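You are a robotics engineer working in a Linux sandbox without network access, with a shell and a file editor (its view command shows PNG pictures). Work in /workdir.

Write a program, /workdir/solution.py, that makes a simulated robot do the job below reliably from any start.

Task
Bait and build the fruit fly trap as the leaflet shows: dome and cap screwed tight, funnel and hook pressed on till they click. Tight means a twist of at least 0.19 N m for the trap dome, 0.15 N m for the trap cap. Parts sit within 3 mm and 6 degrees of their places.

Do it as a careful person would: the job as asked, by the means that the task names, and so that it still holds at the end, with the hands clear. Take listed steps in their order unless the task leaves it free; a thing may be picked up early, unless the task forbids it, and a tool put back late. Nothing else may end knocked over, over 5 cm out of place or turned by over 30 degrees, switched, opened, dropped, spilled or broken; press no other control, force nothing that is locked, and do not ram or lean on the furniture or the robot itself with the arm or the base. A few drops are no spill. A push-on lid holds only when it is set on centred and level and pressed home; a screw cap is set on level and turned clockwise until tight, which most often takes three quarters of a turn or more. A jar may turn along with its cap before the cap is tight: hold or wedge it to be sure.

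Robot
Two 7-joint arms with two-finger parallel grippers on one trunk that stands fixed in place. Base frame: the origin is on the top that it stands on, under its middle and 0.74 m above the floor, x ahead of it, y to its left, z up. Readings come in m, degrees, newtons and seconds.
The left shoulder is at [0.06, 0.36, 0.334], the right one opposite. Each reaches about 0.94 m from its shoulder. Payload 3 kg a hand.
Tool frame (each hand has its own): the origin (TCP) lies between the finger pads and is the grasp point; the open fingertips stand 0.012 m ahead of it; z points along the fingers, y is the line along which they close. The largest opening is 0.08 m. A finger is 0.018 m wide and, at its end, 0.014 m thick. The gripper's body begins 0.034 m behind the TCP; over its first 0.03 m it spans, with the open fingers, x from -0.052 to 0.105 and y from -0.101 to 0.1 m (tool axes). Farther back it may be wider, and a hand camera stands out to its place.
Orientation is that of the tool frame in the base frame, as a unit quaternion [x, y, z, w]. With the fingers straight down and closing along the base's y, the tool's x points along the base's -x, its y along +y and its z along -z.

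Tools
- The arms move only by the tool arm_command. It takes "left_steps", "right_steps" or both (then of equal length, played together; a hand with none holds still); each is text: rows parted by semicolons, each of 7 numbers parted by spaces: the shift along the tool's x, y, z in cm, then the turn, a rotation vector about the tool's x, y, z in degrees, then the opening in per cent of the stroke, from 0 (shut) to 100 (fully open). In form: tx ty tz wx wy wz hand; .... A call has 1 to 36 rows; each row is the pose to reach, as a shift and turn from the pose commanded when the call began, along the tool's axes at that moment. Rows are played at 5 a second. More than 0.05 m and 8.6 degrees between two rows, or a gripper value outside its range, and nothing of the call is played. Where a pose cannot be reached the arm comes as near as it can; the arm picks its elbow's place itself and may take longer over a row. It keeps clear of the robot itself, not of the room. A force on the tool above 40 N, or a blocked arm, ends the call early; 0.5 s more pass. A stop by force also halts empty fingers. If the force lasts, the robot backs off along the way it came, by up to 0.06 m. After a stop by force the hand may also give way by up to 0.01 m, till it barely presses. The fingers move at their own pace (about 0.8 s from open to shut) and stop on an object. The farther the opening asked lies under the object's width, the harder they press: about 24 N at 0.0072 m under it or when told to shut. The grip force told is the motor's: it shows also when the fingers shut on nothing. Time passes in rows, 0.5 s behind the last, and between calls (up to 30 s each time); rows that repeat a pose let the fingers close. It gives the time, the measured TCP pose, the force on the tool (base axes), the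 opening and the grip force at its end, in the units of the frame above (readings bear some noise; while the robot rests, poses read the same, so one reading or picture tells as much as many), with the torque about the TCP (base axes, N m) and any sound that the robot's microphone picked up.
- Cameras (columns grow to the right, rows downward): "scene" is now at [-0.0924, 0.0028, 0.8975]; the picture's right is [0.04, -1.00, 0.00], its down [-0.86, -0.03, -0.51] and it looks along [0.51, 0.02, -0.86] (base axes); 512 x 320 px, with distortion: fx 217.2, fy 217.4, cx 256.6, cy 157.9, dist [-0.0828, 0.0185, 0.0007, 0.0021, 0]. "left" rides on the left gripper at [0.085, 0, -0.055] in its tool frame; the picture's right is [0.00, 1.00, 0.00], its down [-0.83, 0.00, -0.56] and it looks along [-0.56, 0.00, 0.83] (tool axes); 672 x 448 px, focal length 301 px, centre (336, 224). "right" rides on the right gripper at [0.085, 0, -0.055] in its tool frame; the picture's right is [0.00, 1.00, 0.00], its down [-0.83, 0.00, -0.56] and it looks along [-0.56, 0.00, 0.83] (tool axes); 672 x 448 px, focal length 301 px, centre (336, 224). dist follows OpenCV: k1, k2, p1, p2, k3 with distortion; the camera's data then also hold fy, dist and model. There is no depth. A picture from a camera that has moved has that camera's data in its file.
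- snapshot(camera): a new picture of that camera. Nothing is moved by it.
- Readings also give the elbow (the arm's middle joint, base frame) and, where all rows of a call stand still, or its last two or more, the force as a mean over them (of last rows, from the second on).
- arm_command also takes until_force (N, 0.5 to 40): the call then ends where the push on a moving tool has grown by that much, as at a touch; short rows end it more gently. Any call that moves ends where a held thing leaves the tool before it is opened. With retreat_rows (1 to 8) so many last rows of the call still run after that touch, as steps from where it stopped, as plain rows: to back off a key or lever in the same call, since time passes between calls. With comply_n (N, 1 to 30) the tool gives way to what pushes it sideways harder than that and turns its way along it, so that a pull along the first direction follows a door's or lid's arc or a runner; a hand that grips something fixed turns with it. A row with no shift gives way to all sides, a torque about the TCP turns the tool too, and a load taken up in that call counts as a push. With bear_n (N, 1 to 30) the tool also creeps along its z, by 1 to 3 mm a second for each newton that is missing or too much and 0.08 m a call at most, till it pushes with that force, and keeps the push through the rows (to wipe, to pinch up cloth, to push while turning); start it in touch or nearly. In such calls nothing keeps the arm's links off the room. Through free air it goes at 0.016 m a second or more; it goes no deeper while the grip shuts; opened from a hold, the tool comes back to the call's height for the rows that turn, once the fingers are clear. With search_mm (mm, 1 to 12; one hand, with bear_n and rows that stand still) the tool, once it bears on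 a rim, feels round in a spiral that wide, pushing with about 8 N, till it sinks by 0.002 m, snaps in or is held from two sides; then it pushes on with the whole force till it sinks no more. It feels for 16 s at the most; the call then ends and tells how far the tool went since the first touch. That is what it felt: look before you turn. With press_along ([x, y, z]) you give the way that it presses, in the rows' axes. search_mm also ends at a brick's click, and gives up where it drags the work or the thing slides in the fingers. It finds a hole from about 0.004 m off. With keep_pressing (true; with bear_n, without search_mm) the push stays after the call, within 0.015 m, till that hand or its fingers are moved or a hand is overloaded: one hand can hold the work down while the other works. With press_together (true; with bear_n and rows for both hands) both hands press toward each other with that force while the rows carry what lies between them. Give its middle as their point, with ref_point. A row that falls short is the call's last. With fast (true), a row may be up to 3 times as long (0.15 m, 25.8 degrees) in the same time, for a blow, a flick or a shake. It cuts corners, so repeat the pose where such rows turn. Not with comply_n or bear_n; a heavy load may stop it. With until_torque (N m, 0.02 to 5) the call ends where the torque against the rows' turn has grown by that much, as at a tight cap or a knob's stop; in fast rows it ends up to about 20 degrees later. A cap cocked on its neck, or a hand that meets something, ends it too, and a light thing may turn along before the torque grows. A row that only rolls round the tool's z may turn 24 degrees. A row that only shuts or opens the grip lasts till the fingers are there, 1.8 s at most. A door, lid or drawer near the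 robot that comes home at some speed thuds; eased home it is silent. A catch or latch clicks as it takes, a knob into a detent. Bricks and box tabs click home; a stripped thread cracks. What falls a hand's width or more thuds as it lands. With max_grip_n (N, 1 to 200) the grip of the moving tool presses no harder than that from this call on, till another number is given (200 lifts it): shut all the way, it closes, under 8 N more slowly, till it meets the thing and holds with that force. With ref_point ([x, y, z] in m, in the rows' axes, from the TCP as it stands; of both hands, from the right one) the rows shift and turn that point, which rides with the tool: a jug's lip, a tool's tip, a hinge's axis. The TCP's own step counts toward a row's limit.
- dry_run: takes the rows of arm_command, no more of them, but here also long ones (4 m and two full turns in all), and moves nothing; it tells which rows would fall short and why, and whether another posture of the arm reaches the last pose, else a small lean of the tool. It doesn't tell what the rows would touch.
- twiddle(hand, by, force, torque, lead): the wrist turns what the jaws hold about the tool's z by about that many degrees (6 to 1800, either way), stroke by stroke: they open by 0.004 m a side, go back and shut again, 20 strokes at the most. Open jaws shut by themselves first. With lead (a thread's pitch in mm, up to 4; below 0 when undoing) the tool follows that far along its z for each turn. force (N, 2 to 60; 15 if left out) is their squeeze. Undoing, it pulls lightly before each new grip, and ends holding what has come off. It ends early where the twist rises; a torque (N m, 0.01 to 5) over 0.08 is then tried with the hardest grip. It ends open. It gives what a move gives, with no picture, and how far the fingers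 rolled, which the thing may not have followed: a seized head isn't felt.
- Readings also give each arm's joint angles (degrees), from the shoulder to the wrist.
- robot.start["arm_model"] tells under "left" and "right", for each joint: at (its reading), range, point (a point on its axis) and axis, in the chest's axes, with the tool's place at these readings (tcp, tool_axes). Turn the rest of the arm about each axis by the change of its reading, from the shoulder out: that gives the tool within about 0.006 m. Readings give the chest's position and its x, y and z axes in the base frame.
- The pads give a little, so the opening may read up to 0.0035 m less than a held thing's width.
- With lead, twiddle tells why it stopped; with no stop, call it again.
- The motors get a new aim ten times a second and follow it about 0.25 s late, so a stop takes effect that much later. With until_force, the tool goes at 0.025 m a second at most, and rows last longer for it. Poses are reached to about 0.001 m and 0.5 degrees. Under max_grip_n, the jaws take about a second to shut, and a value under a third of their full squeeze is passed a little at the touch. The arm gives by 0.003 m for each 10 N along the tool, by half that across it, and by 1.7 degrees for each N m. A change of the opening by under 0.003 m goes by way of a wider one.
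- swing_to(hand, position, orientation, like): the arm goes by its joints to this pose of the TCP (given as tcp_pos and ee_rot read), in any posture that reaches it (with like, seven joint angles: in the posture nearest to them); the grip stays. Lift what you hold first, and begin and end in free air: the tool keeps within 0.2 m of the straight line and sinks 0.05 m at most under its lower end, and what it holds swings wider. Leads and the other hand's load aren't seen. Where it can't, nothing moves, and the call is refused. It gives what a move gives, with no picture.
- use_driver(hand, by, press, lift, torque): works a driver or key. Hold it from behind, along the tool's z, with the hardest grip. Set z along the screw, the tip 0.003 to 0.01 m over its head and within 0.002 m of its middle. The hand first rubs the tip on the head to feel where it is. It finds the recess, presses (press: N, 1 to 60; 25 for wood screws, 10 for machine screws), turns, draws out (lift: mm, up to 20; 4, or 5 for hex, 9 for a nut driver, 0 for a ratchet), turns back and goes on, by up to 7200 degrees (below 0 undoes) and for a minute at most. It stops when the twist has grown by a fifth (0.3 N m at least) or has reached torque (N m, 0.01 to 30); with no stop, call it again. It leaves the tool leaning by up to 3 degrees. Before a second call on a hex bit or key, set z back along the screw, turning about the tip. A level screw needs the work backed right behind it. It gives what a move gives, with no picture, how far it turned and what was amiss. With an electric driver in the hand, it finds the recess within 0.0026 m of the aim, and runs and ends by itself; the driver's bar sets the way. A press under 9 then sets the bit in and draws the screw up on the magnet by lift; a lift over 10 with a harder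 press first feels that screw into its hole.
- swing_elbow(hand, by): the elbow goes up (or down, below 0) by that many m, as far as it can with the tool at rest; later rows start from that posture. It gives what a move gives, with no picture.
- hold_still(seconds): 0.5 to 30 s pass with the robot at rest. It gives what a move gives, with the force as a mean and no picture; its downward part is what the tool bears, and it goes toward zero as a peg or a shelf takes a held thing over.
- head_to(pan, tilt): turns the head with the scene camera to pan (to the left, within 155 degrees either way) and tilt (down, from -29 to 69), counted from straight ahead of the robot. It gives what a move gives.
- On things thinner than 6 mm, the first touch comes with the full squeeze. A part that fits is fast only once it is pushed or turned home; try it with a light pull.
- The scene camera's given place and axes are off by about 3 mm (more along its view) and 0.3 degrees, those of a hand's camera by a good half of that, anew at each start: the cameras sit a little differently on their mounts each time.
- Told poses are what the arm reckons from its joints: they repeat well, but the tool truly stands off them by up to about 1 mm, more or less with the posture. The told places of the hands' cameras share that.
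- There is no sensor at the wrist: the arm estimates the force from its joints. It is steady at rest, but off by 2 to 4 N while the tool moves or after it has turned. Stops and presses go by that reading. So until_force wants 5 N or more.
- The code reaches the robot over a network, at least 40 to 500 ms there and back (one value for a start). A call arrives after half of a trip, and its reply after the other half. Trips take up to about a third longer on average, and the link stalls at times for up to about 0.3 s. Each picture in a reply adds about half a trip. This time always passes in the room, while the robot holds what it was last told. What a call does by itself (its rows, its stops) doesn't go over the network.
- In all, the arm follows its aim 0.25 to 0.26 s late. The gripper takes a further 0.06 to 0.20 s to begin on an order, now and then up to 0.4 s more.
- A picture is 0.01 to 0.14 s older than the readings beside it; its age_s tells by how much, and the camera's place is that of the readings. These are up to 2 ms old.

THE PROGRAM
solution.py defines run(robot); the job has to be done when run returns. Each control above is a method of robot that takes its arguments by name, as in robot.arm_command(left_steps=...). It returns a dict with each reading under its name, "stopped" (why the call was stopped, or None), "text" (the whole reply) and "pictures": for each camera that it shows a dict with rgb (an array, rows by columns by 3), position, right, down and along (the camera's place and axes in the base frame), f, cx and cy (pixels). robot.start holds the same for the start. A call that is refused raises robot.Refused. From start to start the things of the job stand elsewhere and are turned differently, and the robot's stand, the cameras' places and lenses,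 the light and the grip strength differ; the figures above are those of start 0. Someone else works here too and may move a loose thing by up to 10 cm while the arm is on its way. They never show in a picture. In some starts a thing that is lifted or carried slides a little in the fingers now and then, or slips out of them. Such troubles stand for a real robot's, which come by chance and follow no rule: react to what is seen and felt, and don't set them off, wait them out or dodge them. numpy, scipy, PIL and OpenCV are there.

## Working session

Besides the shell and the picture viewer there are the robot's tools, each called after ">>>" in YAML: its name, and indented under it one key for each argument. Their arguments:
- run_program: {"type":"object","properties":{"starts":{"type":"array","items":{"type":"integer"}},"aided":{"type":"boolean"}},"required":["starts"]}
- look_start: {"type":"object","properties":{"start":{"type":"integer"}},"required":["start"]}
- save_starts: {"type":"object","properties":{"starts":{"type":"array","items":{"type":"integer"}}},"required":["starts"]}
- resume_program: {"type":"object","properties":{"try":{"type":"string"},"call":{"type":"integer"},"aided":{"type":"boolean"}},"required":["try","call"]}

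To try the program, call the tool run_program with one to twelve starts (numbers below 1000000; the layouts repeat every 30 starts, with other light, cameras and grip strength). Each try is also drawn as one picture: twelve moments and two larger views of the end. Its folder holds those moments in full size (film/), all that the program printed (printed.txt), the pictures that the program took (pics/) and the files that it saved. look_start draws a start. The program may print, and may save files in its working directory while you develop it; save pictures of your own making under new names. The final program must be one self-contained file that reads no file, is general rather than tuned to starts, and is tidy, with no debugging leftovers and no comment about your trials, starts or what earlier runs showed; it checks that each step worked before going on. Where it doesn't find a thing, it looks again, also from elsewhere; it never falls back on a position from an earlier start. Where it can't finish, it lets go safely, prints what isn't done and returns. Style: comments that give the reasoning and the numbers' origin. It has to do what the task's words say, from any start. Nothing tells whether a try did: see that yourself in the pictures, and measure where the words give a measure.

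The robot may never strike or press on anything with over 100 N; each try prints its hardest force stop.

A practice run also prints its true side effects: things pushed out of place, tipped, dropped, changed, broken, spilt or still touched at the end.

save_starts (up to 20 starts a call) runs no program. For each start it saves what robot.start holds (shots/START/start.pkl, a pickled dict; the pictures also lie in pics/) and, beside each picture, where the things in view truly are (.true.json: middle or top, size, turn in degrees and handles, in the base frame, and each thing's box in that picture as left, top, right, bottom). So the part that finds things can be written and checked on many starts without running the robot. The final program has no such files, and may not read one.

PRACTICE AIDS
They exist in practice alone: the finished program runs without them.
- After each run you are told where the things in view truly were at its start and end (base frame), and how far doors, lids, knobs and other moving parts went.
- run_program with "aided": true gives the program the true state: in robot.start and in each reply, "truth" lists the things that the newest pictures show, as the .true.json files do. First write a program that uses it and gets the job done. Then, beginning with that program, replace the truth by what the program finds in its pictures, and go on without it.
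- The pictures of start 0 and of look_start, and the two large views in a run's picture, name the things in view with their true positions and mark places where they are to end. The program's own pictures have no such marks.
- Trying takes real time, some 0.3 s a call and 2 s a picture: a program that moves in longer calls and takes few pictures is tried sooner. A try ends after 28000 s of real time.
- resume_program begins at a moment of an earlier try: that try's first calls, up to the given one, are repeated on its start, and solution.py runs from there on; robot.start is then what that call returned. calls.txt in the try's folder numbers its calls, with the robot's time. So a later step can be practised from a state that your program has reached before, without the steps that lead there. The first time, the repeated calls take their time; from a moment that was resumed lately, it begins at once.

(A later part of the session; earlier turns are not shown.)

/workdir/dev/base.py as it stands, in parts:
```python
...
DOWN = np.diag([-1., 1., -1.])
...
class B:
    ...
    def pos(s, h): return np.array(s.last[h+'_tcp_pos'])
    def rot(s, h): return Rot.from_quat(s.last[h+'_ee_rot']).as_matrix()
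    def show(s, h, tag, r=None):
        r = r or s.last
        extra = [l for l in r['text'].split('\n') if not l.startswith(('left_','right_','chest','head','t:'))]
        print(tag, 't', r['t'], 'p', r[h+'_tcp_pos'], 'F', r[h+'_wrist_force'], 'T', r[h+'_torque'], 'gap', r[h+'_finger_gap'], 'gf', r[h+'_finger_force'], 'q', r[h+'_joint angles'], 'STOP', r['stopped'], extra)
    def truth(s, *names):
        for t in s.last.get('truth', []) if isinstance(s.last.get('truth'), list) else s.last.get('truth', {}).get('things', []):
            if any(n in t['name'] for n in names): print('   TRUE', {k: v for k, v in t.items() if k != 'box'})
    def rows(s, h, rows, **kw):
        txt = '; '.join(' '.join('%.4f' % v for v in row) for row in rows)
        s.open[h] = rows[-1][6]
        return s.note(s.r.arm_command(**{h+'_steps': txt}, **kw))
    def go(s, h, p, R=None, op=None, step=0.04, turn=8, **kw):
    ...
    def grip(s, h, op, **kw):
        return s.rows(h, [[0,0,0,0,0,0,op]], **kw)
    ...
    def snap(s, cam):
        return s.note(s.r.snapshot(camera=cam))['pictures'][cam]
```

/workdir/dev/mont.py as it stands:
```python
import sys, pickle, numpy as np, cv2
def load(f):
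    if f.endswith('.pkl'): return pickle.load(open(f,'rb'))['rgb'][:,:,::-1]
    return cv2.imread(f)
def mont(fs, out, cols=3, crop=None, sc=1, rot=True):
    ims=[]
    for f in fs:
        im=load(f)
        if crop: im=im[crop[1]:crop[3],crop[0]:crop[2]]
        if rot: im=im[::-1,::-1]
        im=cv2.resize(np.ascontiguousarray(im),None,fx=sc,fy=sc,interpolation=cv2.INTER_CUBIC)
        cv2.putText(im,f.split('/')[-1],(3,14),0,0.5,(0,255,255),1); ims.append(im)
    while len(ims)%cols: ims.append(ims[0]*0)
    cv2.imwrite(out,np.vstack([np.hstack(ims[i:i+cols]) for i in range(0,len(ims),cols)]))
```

View /tmp/a.png

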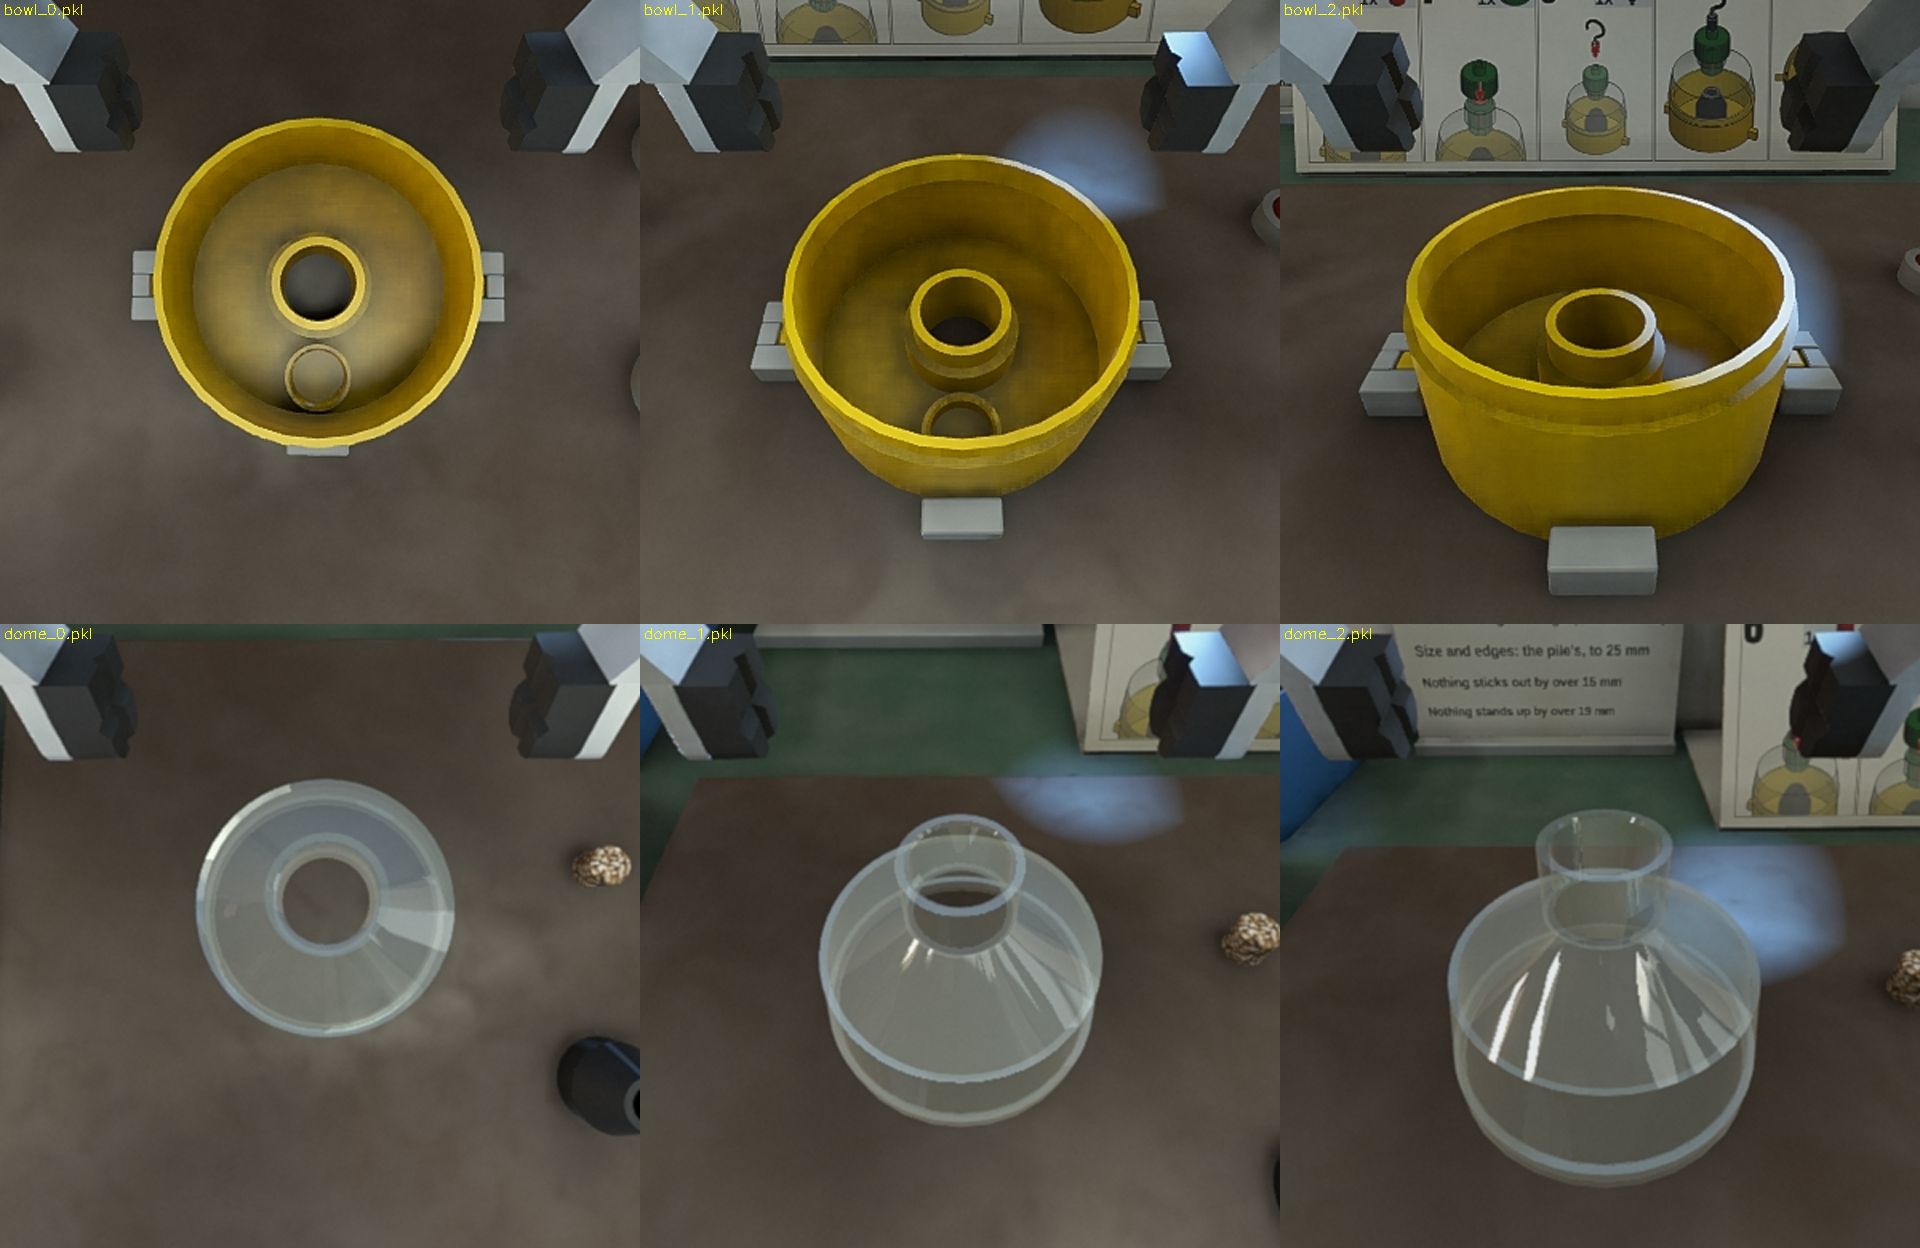

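View /tmp/b.png

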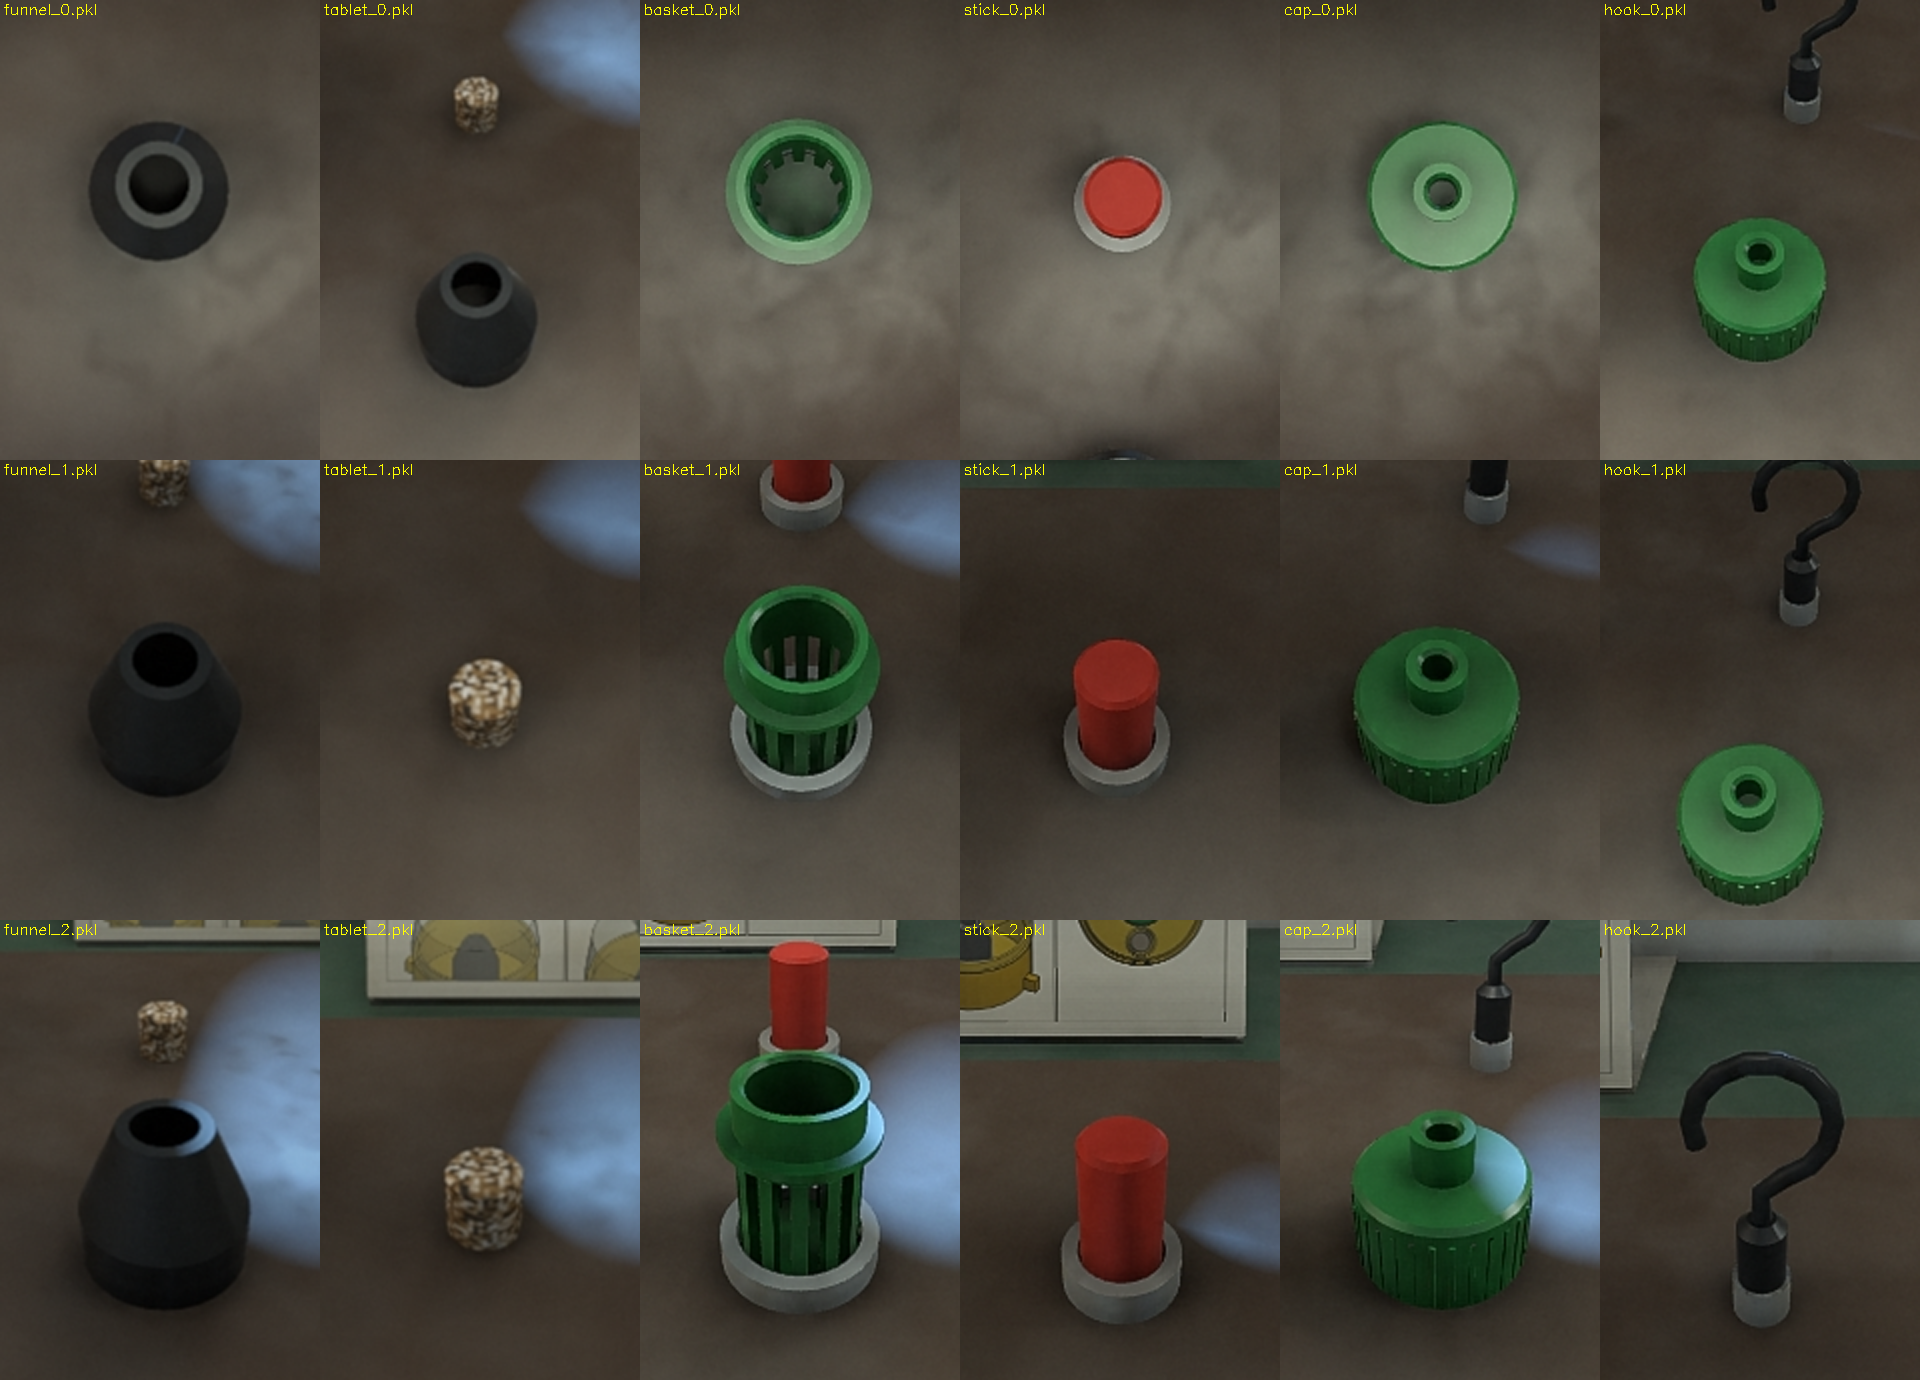

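```bash
cd /workdir && cat > dev/prof.py <<'EOF'
import pickle, numpy as np, cv2, sys
from scipy.ndimage import map_coordinates, maximum_filter
def proj(pic,P):
    d=P-pic['position']; z=d@pic['along']
    return np.stack([pic['cx']+pic['f']*(d@pic['right'])/z, pic['cy']+pic['f']*(d@pic['down'])/z],-1)
def side(pic,c,rmax,z0,z1,sc=8000):
    # image on the vertical plane through the axis, facing the camera
    v=np.array([c[0]-pic['position'][0],c[1]-pic['position'][1],0]); v/=np.linalg.norm(v); u=np.array([v[1],-v[0],0])
    r,z=np.meshgrid(np.arange(-rmax,rmax,1/sc),np.arange(z1,z0,-1/sc))
    P=np.array([c[0],c[1],0])+r[...,None]*u+z[...,None]*np.array([0,0,1])
    uv=(proj(pic,P)-0.5).astype(np.float32)
    im=cv2.remap(pic['rgb'][:,:,::-1],uv[...,0],uv[...,1],cv2.INTER_CUBIC)
    im=(255*(im/255.)**0.6).astype(np.uint8)
    for zz in range(int(z0*1000)//5*5+5,int(z1*1000),5):
        y=int((z1-zz/1000)*sc); im[y,::4]=(0,255,255); cv2.putText(im,str(zz),(0,y),0,0.4,(255,255,255))
    for rr in range(-100,100,5):
        x=int((rr/1000+rmax)*sc)
        if 0<=x<im.shape[1]: im[::4,x]=(0,255,255); cv2.putText(im,str(rr),(x,10),0,0.4,(255,255,255))
    return im
def hough(pics,c,rmax,z0,z1):
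    rs=np.arange(0.002,rmax,0.00025); zs=np.arange(z0,z1,0.0005); a=np.linspace(0,2*np.pi,90,endpoint=False)
    out=[]
    for pic in pics:
        im=cv2.GaussianBlur(np.log(pic['rgb'].astype(np.float32)+8),(0,0),0.5)
        R,Z,A=np.meshgrid(rs,zs,a,indexing='ij')
        P=np.stack([c[0]+R*np.cos(A),c[1]+R*np.sin(A),Z],-1); uv=proj(pic,P)-0.5
        t=np.roll(uv,-1,2)-np.roll(uv,1,2); n=np.stack([t[...,1],-t[...,0]],-1); n/=np.linalg.norm(n,axis=-1,keepdims=True)
        f=lambda q: cv2.remap(im,q[...,0].reshape(len(rs),-1).astype(np.float32),q[...,1].reshape(len(rs),-1).astype(np.float32),cv2.INTER_LINEAR).reshape(R.shape+(3,))
        g=np.linalg.norm(f(uv+.5*n)-f(uv-.5*n),axis=-1)
        out.append(np.sqrt(g).mean(-1))
    H=np.prod(out,0)**(1/len(out))
    pk=np.argwhere((H==maximum_filter(H,5)))
    pk=sorted(pk,key=lambda p:-H[tuple(p)])[:12]
    return [(round(rs[i]*1000,2).item(),round(zs[j]*1000,1).item(),round(H[i,j].item(),2)) for i,j in pk]
if __name__=='__main__':
    d='runs/003_start9/'
    C=dict(bowl=(.345,.04,.07,.07),dome=(.385,.33,.06,.105),funnel=(.305,.2,.025,.05),tablet=(.405,.2,.015,.035),basket=(.305,-.11,.025,.065),stick=(.405,-.11,.02,.06),cap=(.325,-.21,.028,.055),hook=(.425,-.23,.025,.1))
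    ims=[]
    for n,c in C.items():
        pics=[pickle.load(open(d+f'{n}_{k}.pkl','rb')) for k in range(3)]
        print(n,hough(pics,c,c[2],0.006,c[3]))
        if n not in('bowl','dome','tablet'): ims.append(side(pics[2],c,c[2],-0.005,0.1))
    cv2.imwrite('/tmp/a.png',np.hstack(ims))
EOF
python3 dev/prof.py; python3 -c "
import sys; sys.path.insert(0,'dev')
from mont import *
mont(['runs/003_start9/leaf_0.pkl'],'/tmp/b.png',1,(220,100,600,400),3)"
```

```text
bowl [(13.5, 34.5, 0.85), (49.25, 56.5, 0.71), (52.0, 56.5, 0.69), (17.25, 34.5, 0.65), (53.25, 55.0, 0.64), (14.75, 18.5, 0.59), (16.75, 32.5, 0.57), (15.0, 10.0, 0.55), (14.25, 27.5, 0.54), (55.0, 49.5, 0.53), (12.0, 12.5, 0.5), (18.25, 27.5, 0.49)]
dome [(51.5, 54.5, 0.46), (56.75, 19.0, 0.37), (13.5, 96.0, 0.33), (56.5, 14.5, 0.33), (15.75, 75.5, 0.32), (50.25, 51.5, 0.32), (16.75, 73.5, 0.32), (16.5, 100.0, 0.31), (15.0, 97.5, 0.31), (19.25, 99.0, 0.31), (17.25, 101.0, 0.3), (12.75, 102.0, 0.3)]
funnel [(7.5, 46.0, 0.73), (9.5, 44.0, 0.54), (2.5, 38.5, 0.42), (11.0, 46.0, 0.4), (5.75, 36.5, 0.39), (19.75, 8.5, 0.39), (20.25, 25.0, 0.37), (3.75, 49.0, 0.37), (20.75, 23.5, 0.37), (2.0, 41.5, 0.36), (10.25, 48.0, 0.36), (2.5, 49.5, 0.36)]
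tablet [(9.25, 27.0, 0.64), (3.75, 22.5, 0.48), (6.0, 25.0, 0.47), (9.5, 21.0, 0.47), (3.25, 15.5, 0.47), (5.0, 23.0, 0.46), (5.75, 22.0, 0.46), (6.0, 27.0, 0.46), (2.0, 33.5, 0.45), (5.25, 31.0, 0.45), (3.0, 32.5, 0.45), (4.75, 19.5, 0.45)]
basket [(11.5, 55.5, 0.84), (15.25, 14.5, 0.63), (14.75, 56.5, 0.51), (13.75, 17.0, 0.5), (12.5, 6.0, 0.49), (14.0, 37.0, 0.48), (13.5, 39.0, 0.47), (13.5, 24.0, 0.46), (11.75, 40.5, 0.46), (18.75, 45.0, 0.45), (13.0, 42.5, 0.45), (9.5, 58.5, 0.45)]
stick [(11.75, 17.5, 0.6), (10.5, 50.0, 0.49), (9.5, 51.5, 0.46), (16.25, 7.5, 0.44), (15.75, 17.0, 0.4), (11.25, 36.0, 0.39), (12.0, 27.0, 0.39), (12.0, 12.5, 0.39), (11.75, 31.5, 0.38), (12.5, 8.0, 0.38), (11.0, 42.5, 0.34), (14.25, 23.5, 0.33)]
cap [(3.75, 43.5, 0.93), (5.0, 45.0, 0.7), (22.5, 31.5, 0.57), (8.0, 44.5, 0.53), (5.5, 38.0, 0.51), (21.0, 33.0, 0.5), (2.0, 47.5, 0.49), (4.25, 38.0, 0.49), (8.75, 34.0, 0.48), (3.0, 48.0, 0.48), (22.0, 24.5, 0.47), (5.0, 30.0, 0.47)]
hook [(6.75, 19.5, 0.63), (3.5, 41.0, 0.59), (4.0, 34.0, 0.55), (2.0, 13.5, 0.54), (5.25, 35.0, 0.52), (3.0, 50.0, 0.51), (7.25, 37.5, 0.5), (2.0, 88.0, 0.5), (2.0, 90.0, 0.5), (3.25, 15.0, 0.5), (2.0, 10.0, 0.49), (4.25, 86.5, 0.49)]
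```

View /tmp/a.png

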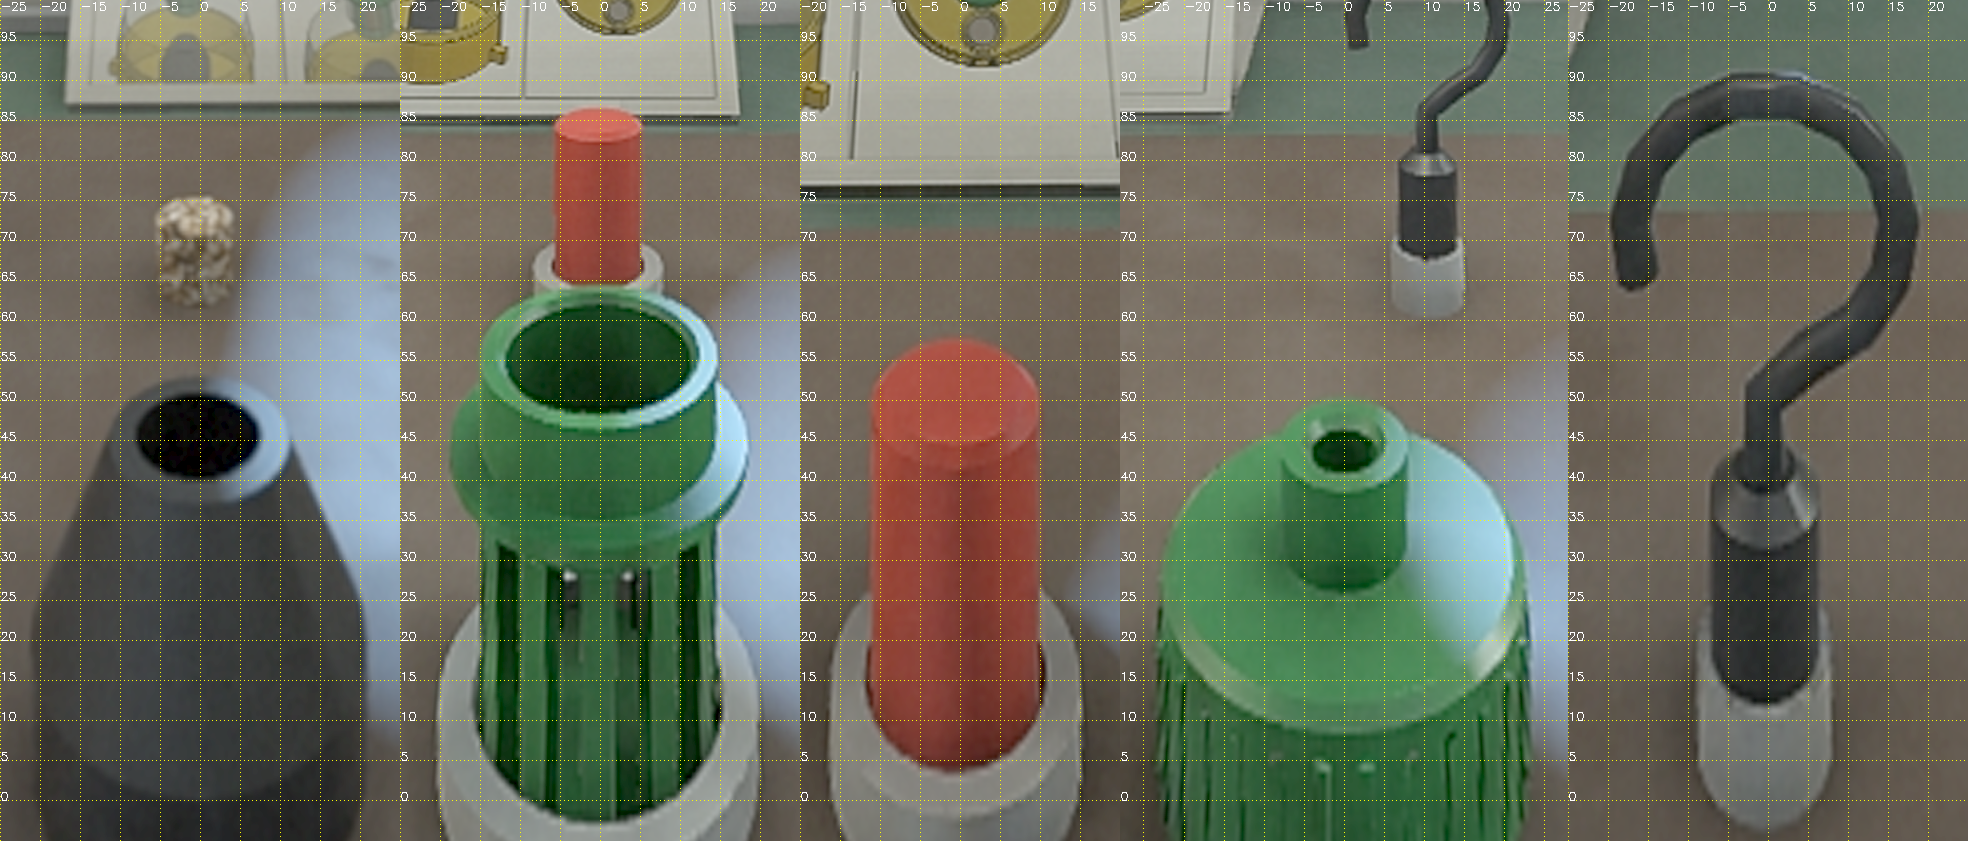

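View /tmp/b.png

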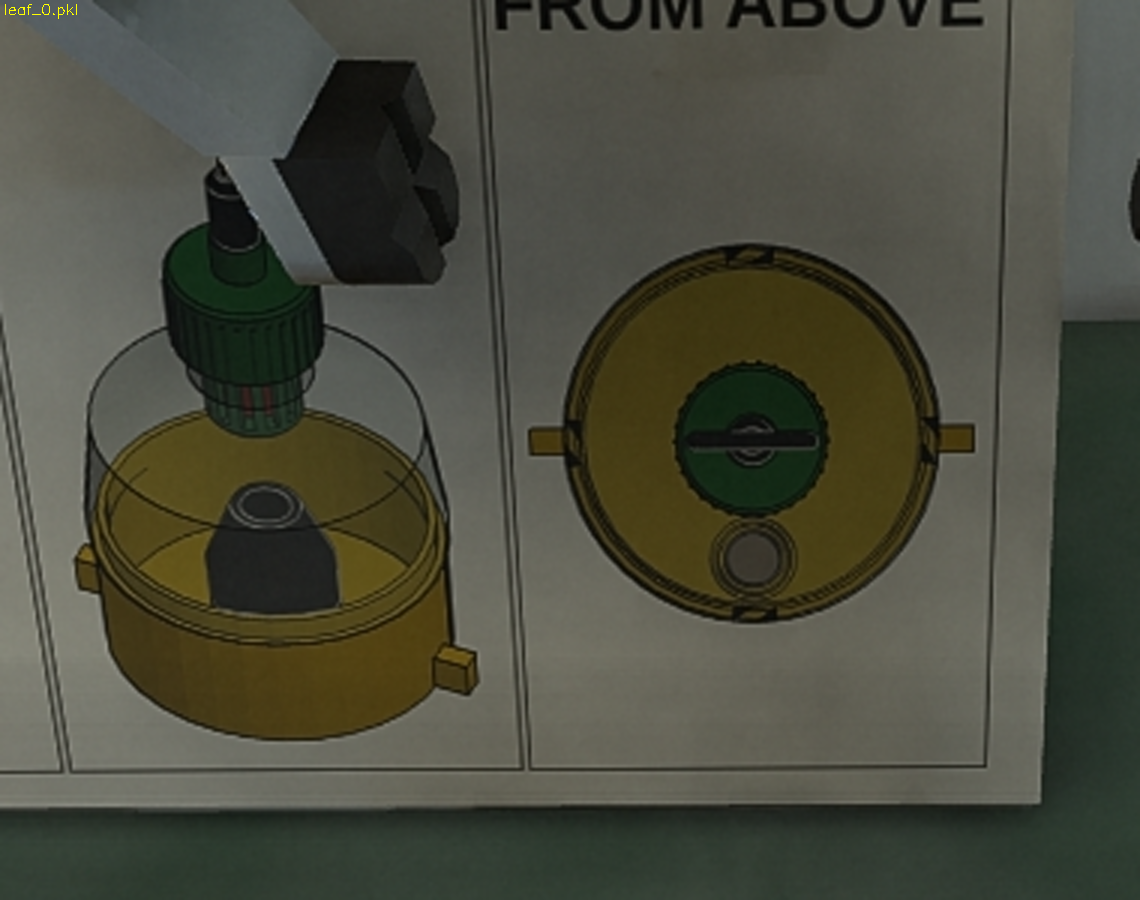

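```bash
cd /workdir && cat > /tmp/f.py <<'EOF'
import sys; sys.path.insert(0,'dev')
from prof import *
d='runs/003_start9/'
pics=[pickle.load(open(d+f'bowl_{k}.pkl','rb')) for k in range(3)]
for dx in (0.033,0.034,0.035,0.036,0.037):
    print(dx,hough(pics[:2],(0.345-dx,0.04),0.016,0.006,0.025)[:4])
def plane(pic,o,u,v,ur,vr,sc=8000):
    a,b=np.meshgrid(np.arange(ur[0],ur[1],1/sc),np.arange(vr[0],vr[1],1/sc))
    P=np.array(o)+a[...,None]*np.array(u)+b[...,None]*np.array(v)
    uv=(proj(pic,P)-0.5).astype(np.float32)
    im=cv2.remap(pic['rgb'][:,:,::-1],uv[...,0],uv[...,1],cv2.INTER_CUBIC)
    im=(255*(im/255.)**0.6).astype(np.uint8)
    for k in range(-100,100,5):
        y=int((k/1000-vr[0])*sc); x=int((k/1000-ur[0])*sc)
        if 0<=y<im.shape[0]: im[y,::4]=(0,255,255); cv2.putText(im,str(k),(0,y),0,0.4,(255,255,255))
        if 0<=x<im.shape[1]: im[::4,x]=(0,255,255); cv2.putText(im,str(k),(x,10),0,0.4,(255,255,255))
    return im
pic=dict(pics[0]); pic.update(position=np.array([0.0846,0,-0.054]),right=np.array([0,1.,0]),down=np.array([-0.8273,0,-0.5618]),along=np.array([-0.5618,0,0.8273]))
A=plane(pic,(0.009,0,0),(0,1,0),(0,0,1),(0.025,0.085),(-0.06,0.06))
Bm=plane(pics[0],(0.345,0.04,0.0155),(0,-1,0),(-1,0,0),(-0.06,0.06),(-0.06,0.06))
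cv2.imwrite('/tmp/a.png',np.hstack([A,Bm]))
EOF
python3 /tmp/f.py
```

```text
0.033 [(9.5, 19.5, 0.54), (9.25, 17.0, 0.51), (9.0, 13.0, 0.51), (11.0, 16.0, 0.48)]
0.034 [(10.25, 20.5, 0.56), (9.5, 22.5, 0.55), (10.0, 13.0, 0.54), (10.5, 16.5, 0.53)]
0.035 [(9.5, 25.0, 0.61), (10.25, 23.0, 0.6), (10.25, 19.5, 0.57), (9.75, 16.5, 0.56)]
0.036 [(11.0, 24.0, 0.6), (9.75, 19.5, 0.59), (10.0, 22.5, 0.57), (10.5, 16.5, 0.56)]
0.037 [(12.0, 23.0, 0.61), (11.5, 16.0, 0.58), (11.0, 18.5, 0.57), (10.75, 23.0, 0.55)]
```

View /tmp/a.png

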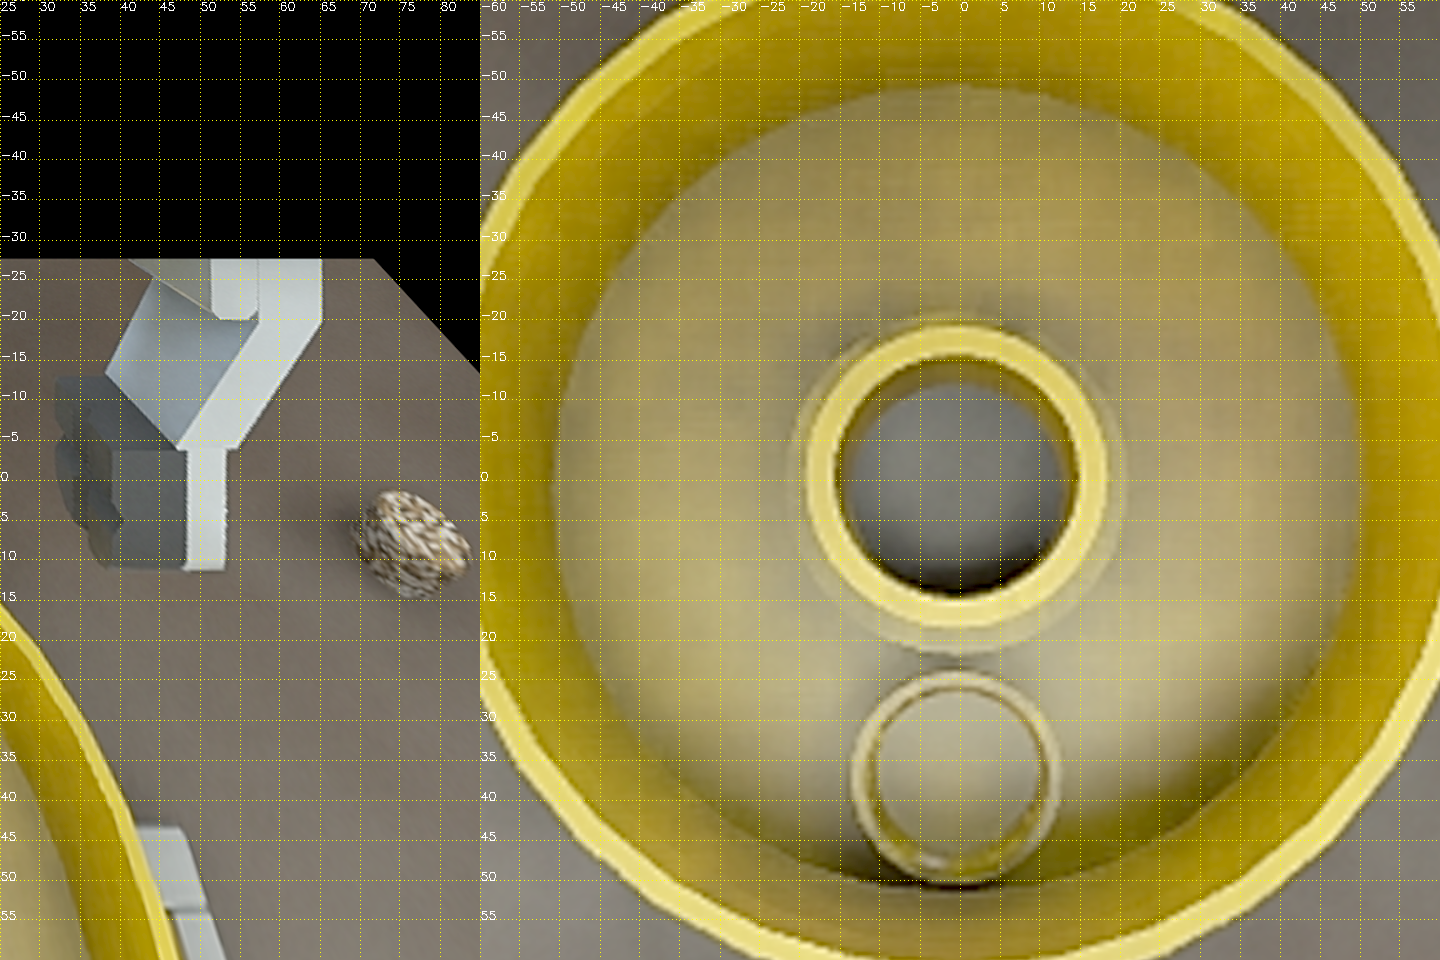

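```bash
cd /workdir && cat >> dev/base.py <<'EOF'
    def err(s, h, p, R):
        return np.round((s.pos(h)-p)*1000,1), np.round(Rot.from_matrix(s.rot(h) @ R.T).as_rotvec(degrees=True),2)
    def fine(s, h, p, R, op=None, n=3, v=False, **kw):
        for k in range(n):
            r = s.go(h, p, R, op, **kw); e = s.err(h, p, R)
            if v: print('   err', *e)
            if np.abs(e[0]).max() <= 0.3 and np.abs(e[1]).max() < 0.3: break
        return r
EOF
cat > dev/e3.py <<'EOF'
def run(robot):
    b = B(robot); h='left'
    p = b.pos('right'); b.go('right', [p[0], p[1], 0.34]); b.go('right', [0.42, -0.3, 0.3])
    b.go(h, [0.42, 0.3, 0.3])
    b.fine(h, [0.305, 0.2, 0.08], DOWN, 80, n=5, v=True); b.show(h, 'over')
    b.fine(h, [0.305, 0.2, 0.023], DOWN, 80, n=5, v=True, step=0.02); b.show(h, 'at')
    b.grip(h, 0); b.show(h, 'grip')
    b.go(h, [0.305, 0.2, 0.10], DOWN); b.show(h, 'lift')
    pickle.dump(b.snap(h), open('held.pkl','wb')); b.truth('funnel')
    b.fine(h, [0.345, 0.04, 0.10], DOWN, v=True); b.show(h, 'over')
    pickle.dump(b.snap(h), open('held2.pkl','wb')); b.truth('funnel')
    b.fine(h, [0.345, 0.04, 0.056], DOWN, v=True); b.show(h, 'near')
    b.go(h, [0.345, 0.04, 0.035], DOWN, step=0.002, until_force=6); b.show(h, 'touch')
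    pickle.dump(b.snap(h), open('touch.pkl','wb')); b.truth('funnel', 'bowl')
    for k in range(10):
        r = b.rows(h, [[0,0,0.15,0,0,0,0]]); b.show(h, 'push'); b.truth('funnel')
        if r['left_wrist_force'][2] > 28 or r['stopped']: break
    pickle.dump(b.snap(h), open('push.pkl','wb')); b.truth('funnel', 'bowl')
    b.rows(h, [[0,0,-0.6,0,0,0,0]]); b.show(h, 'relax')
    b.grip(h, 58); b.show(h, 'open')
    b.go(h, [0.345, 0.04, 0.11], DOWN); b.show(h, 'up')
    pickle.dump(b.snap(h), open('after.pkl','wb')); b.truth('funnel', 'bowl')
EOF
cat dev/base.py dev/e3.py > solution.py
```

```text
(no output)
```

>>> run_program:
  starts: [0]
  aided: true

```text
start 0: the program ran to its end; ended at 35 s after 37 calls; force stops 0; side effects: none; picture: runs/004_start0/film.png
truly, at the start (base frame, m): lure basket middle [0.305, -0.11, 0.033], turned -90.0 degrees; lure stick middle [0.405, -0.11, 0.031], turned -90.0 degrees; entry funnel middle [0.305, 0.2, 0.026], turned -90.0 degrees; trap dome middle [0.385, 0.33, 0.052], turned -90.0 degrees; trap cap middle [0.325, -0.21, 0.027], turned -90.0 degrees; hanging hook middle [0.425, -0.23, 0.051], turned -90.0 degrees; fly trap leaflet middle [0.645, 0.033, 0.133], turned -90.0 degrees; orange t-shirt middle [0.643, 0.674, 0.05], its own corners (two of the hem, then the upper outer ends) [[0.74, 0.632, 0.006], [0.709, 0.65, 0.005], [0.74, 0.714, 0.034], [0.739, 0.7, 0.008]], the middle of its top edge [0.587, 0.695, 0.085], 12% lying open; laundry tub middle [0.639, 0.68, 0.04], turned -90.0 degrees; trap bowl middle [0.345, 0.04, 0.033], turned -90.0 degrees; folded orange t-shirt middle [0.343, 0.658, 0.029], turned -89.0 degrees
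truly, at the end (base frame, m): yeast tablet middle [0.405, 0.2, 0.017], turned -90.0 degrees; lure basket middle [0.305, -0.11, 0.033], turned -90.0 degrees; lure stick middle [0.405, -0.11, 0.031], turned -90.0 degrees; entry funnel middle [0.344, 0.04, 0.044], turned -79.0 degrees; trap dome middle [0.385, 0.33, 0.052], turned -90.0 degrees; trap cap middle [0.325, -0.21, 0.027], turned -90.0 degrees; hanging hook middle [0.425, -0.23, 0.051], turned -90.0 degrees; trap bowl middle [0.344, 0.04, 0.033], turned -90.0 degrees; fly trap board middle [0.345, 0.04, 0.01], turned -90.0 degrees; fly trap leaflet middle [0.645, 0.033, 0.133], turned -90.0 degrees
0.044], 'size': [0.041, 0.041, 0.036], 'yaw': -80.0, 'tilt': 0, 'foot_top_z': [0.026, 0.062]}
push t 30.1 p [0.3453, 0.0406, 0.0409] F [1.5, 0.1, 9.8] T [0.15, -0.06, -0.11] gap 0.0399 gf 22.2 q [-62.8, -40.5, 122.4, 142.6, 70.7, 35.4, 0.0] STOP None ["left joints allow a turn about the tool's z of: [240.0, -120.0]"]
   TRUE {'name': 'entry funnel', 'centre': [0.344, 0.04, 0.044], 'size': [0.041, 0.041, 0.036], 'yaw': -80.0, 'tilt': 0, 'foot_top_z': [0.026, 0.062]}
push t 30.9 p [0.3453, 0.0406, 0.0408] F [0.8, 0.8, 13.3] T [0.08, -0.07, -0.08] gap 0.0399 gf 22.1 q [-62.9, -40.4, 122.5, 142.6, 70.9, 35.3, -0.1] STOP None ["left joints allow a turn about the tool's z of: [240.0, -120.0]"]
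   TRUE {'name': 'entry funnel', 'centre': [0.344, 0.04, 0.044], 'size': [0.041, 0.041, 0.036], 'yaw': -80.0, 'tilt': 0, 'foot_top_z': [0.026, 0.062]}
push t 31.7 p [0.3454, 0.0406, 0.0406] F [0.8, 1.4, 16.3] T [-0.01, -0.02, -0.06] gap 0.0399 gf 22.7 q [-62.9, -40.4, 122.6, 142.7, 71.3, 35.1, -0.4] STOP None ["left joints allow a turn about the tool's z of: [240.0, -120.0]"]
   TRUE {'name': 'entry funnel', 'centre': [0.344, 0.04, 0.044], 'size': [0.041, 0.041, 0.036], 'yaw': -80.0, 'tilt': 0, 'foot_top_z': [0.026, 0.062]}
   TRUE {'name': 'entry funnel', 'centre': [0.344, 0.04, 0.044], 'size': [0.041, 0.041, 0.036], 'yaw': -80.0, 'tilt': 0, 'foot_top_z': [0.026, 0.062]}
   TRUE {'name': 'trap bowl', 'centre': [0.344, 0.04, 0.033], 'size': [0.132, 0.11, 0.05], 'yaw': -90.0, 'tilt': 0, 'foot_top_z': [0.008, 0.058]}
relax t 32.6 p [0.3453, 0.0406, 0.0406] F [4.1, -0.4, 2.3] T [-0.08, -0.05, -0.01] gap 0.0395 gf 22.1 q [-62.9, -40.4, 122.5, 142.7, 71.4, 35.1, -0.4] STOP None ["left joints allow a turn about the tool's z of: [240.0, -120.0]"]
open t 33.6 p [0.3439, 0.0402, 0.0406] F [-0.2, -1.4, 2.0] T [0.01, -0.15, -0.05] gap 0.0467 gf 0.2 q [-62.5, -40.6, 122.4, 142.7, 70.7, 35.3, 0.4] STOP None ["left joints allow a turn about the tool's z of: [240.0, -120.0]"]
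up t 34.6 p [0.3461, 0.0404, 0.1104] F [0.7, -2.3, -0.4] T [0.28, -0.06, -0.09] gap 0.0467 gf 0.1 q [-49.1, -33.2, 104.8, 146.5, 57.5, 39.4, 8.2] STOP None ["left joints allow a turn about the tool's z of: [250.0, -110.0]"]
   TRUE {'name': 'entry funnel', 'centre': [0.344, 0.04, 0.044], 'size': [0.041, 0.041, 0.036], 'yaw': -79.0, 'tilt': 0, 'foot_top_z': [0.026, 0.062]}
   TRUE {'name': 'trap bowl', 'centre': [0.344, 0.04, 0.033], 'size': [0.132, 0.11, 0.05], 'yaw': -90.0, 'tilt': 0, 'foot_top_z': [0.008, 0.058]}
```

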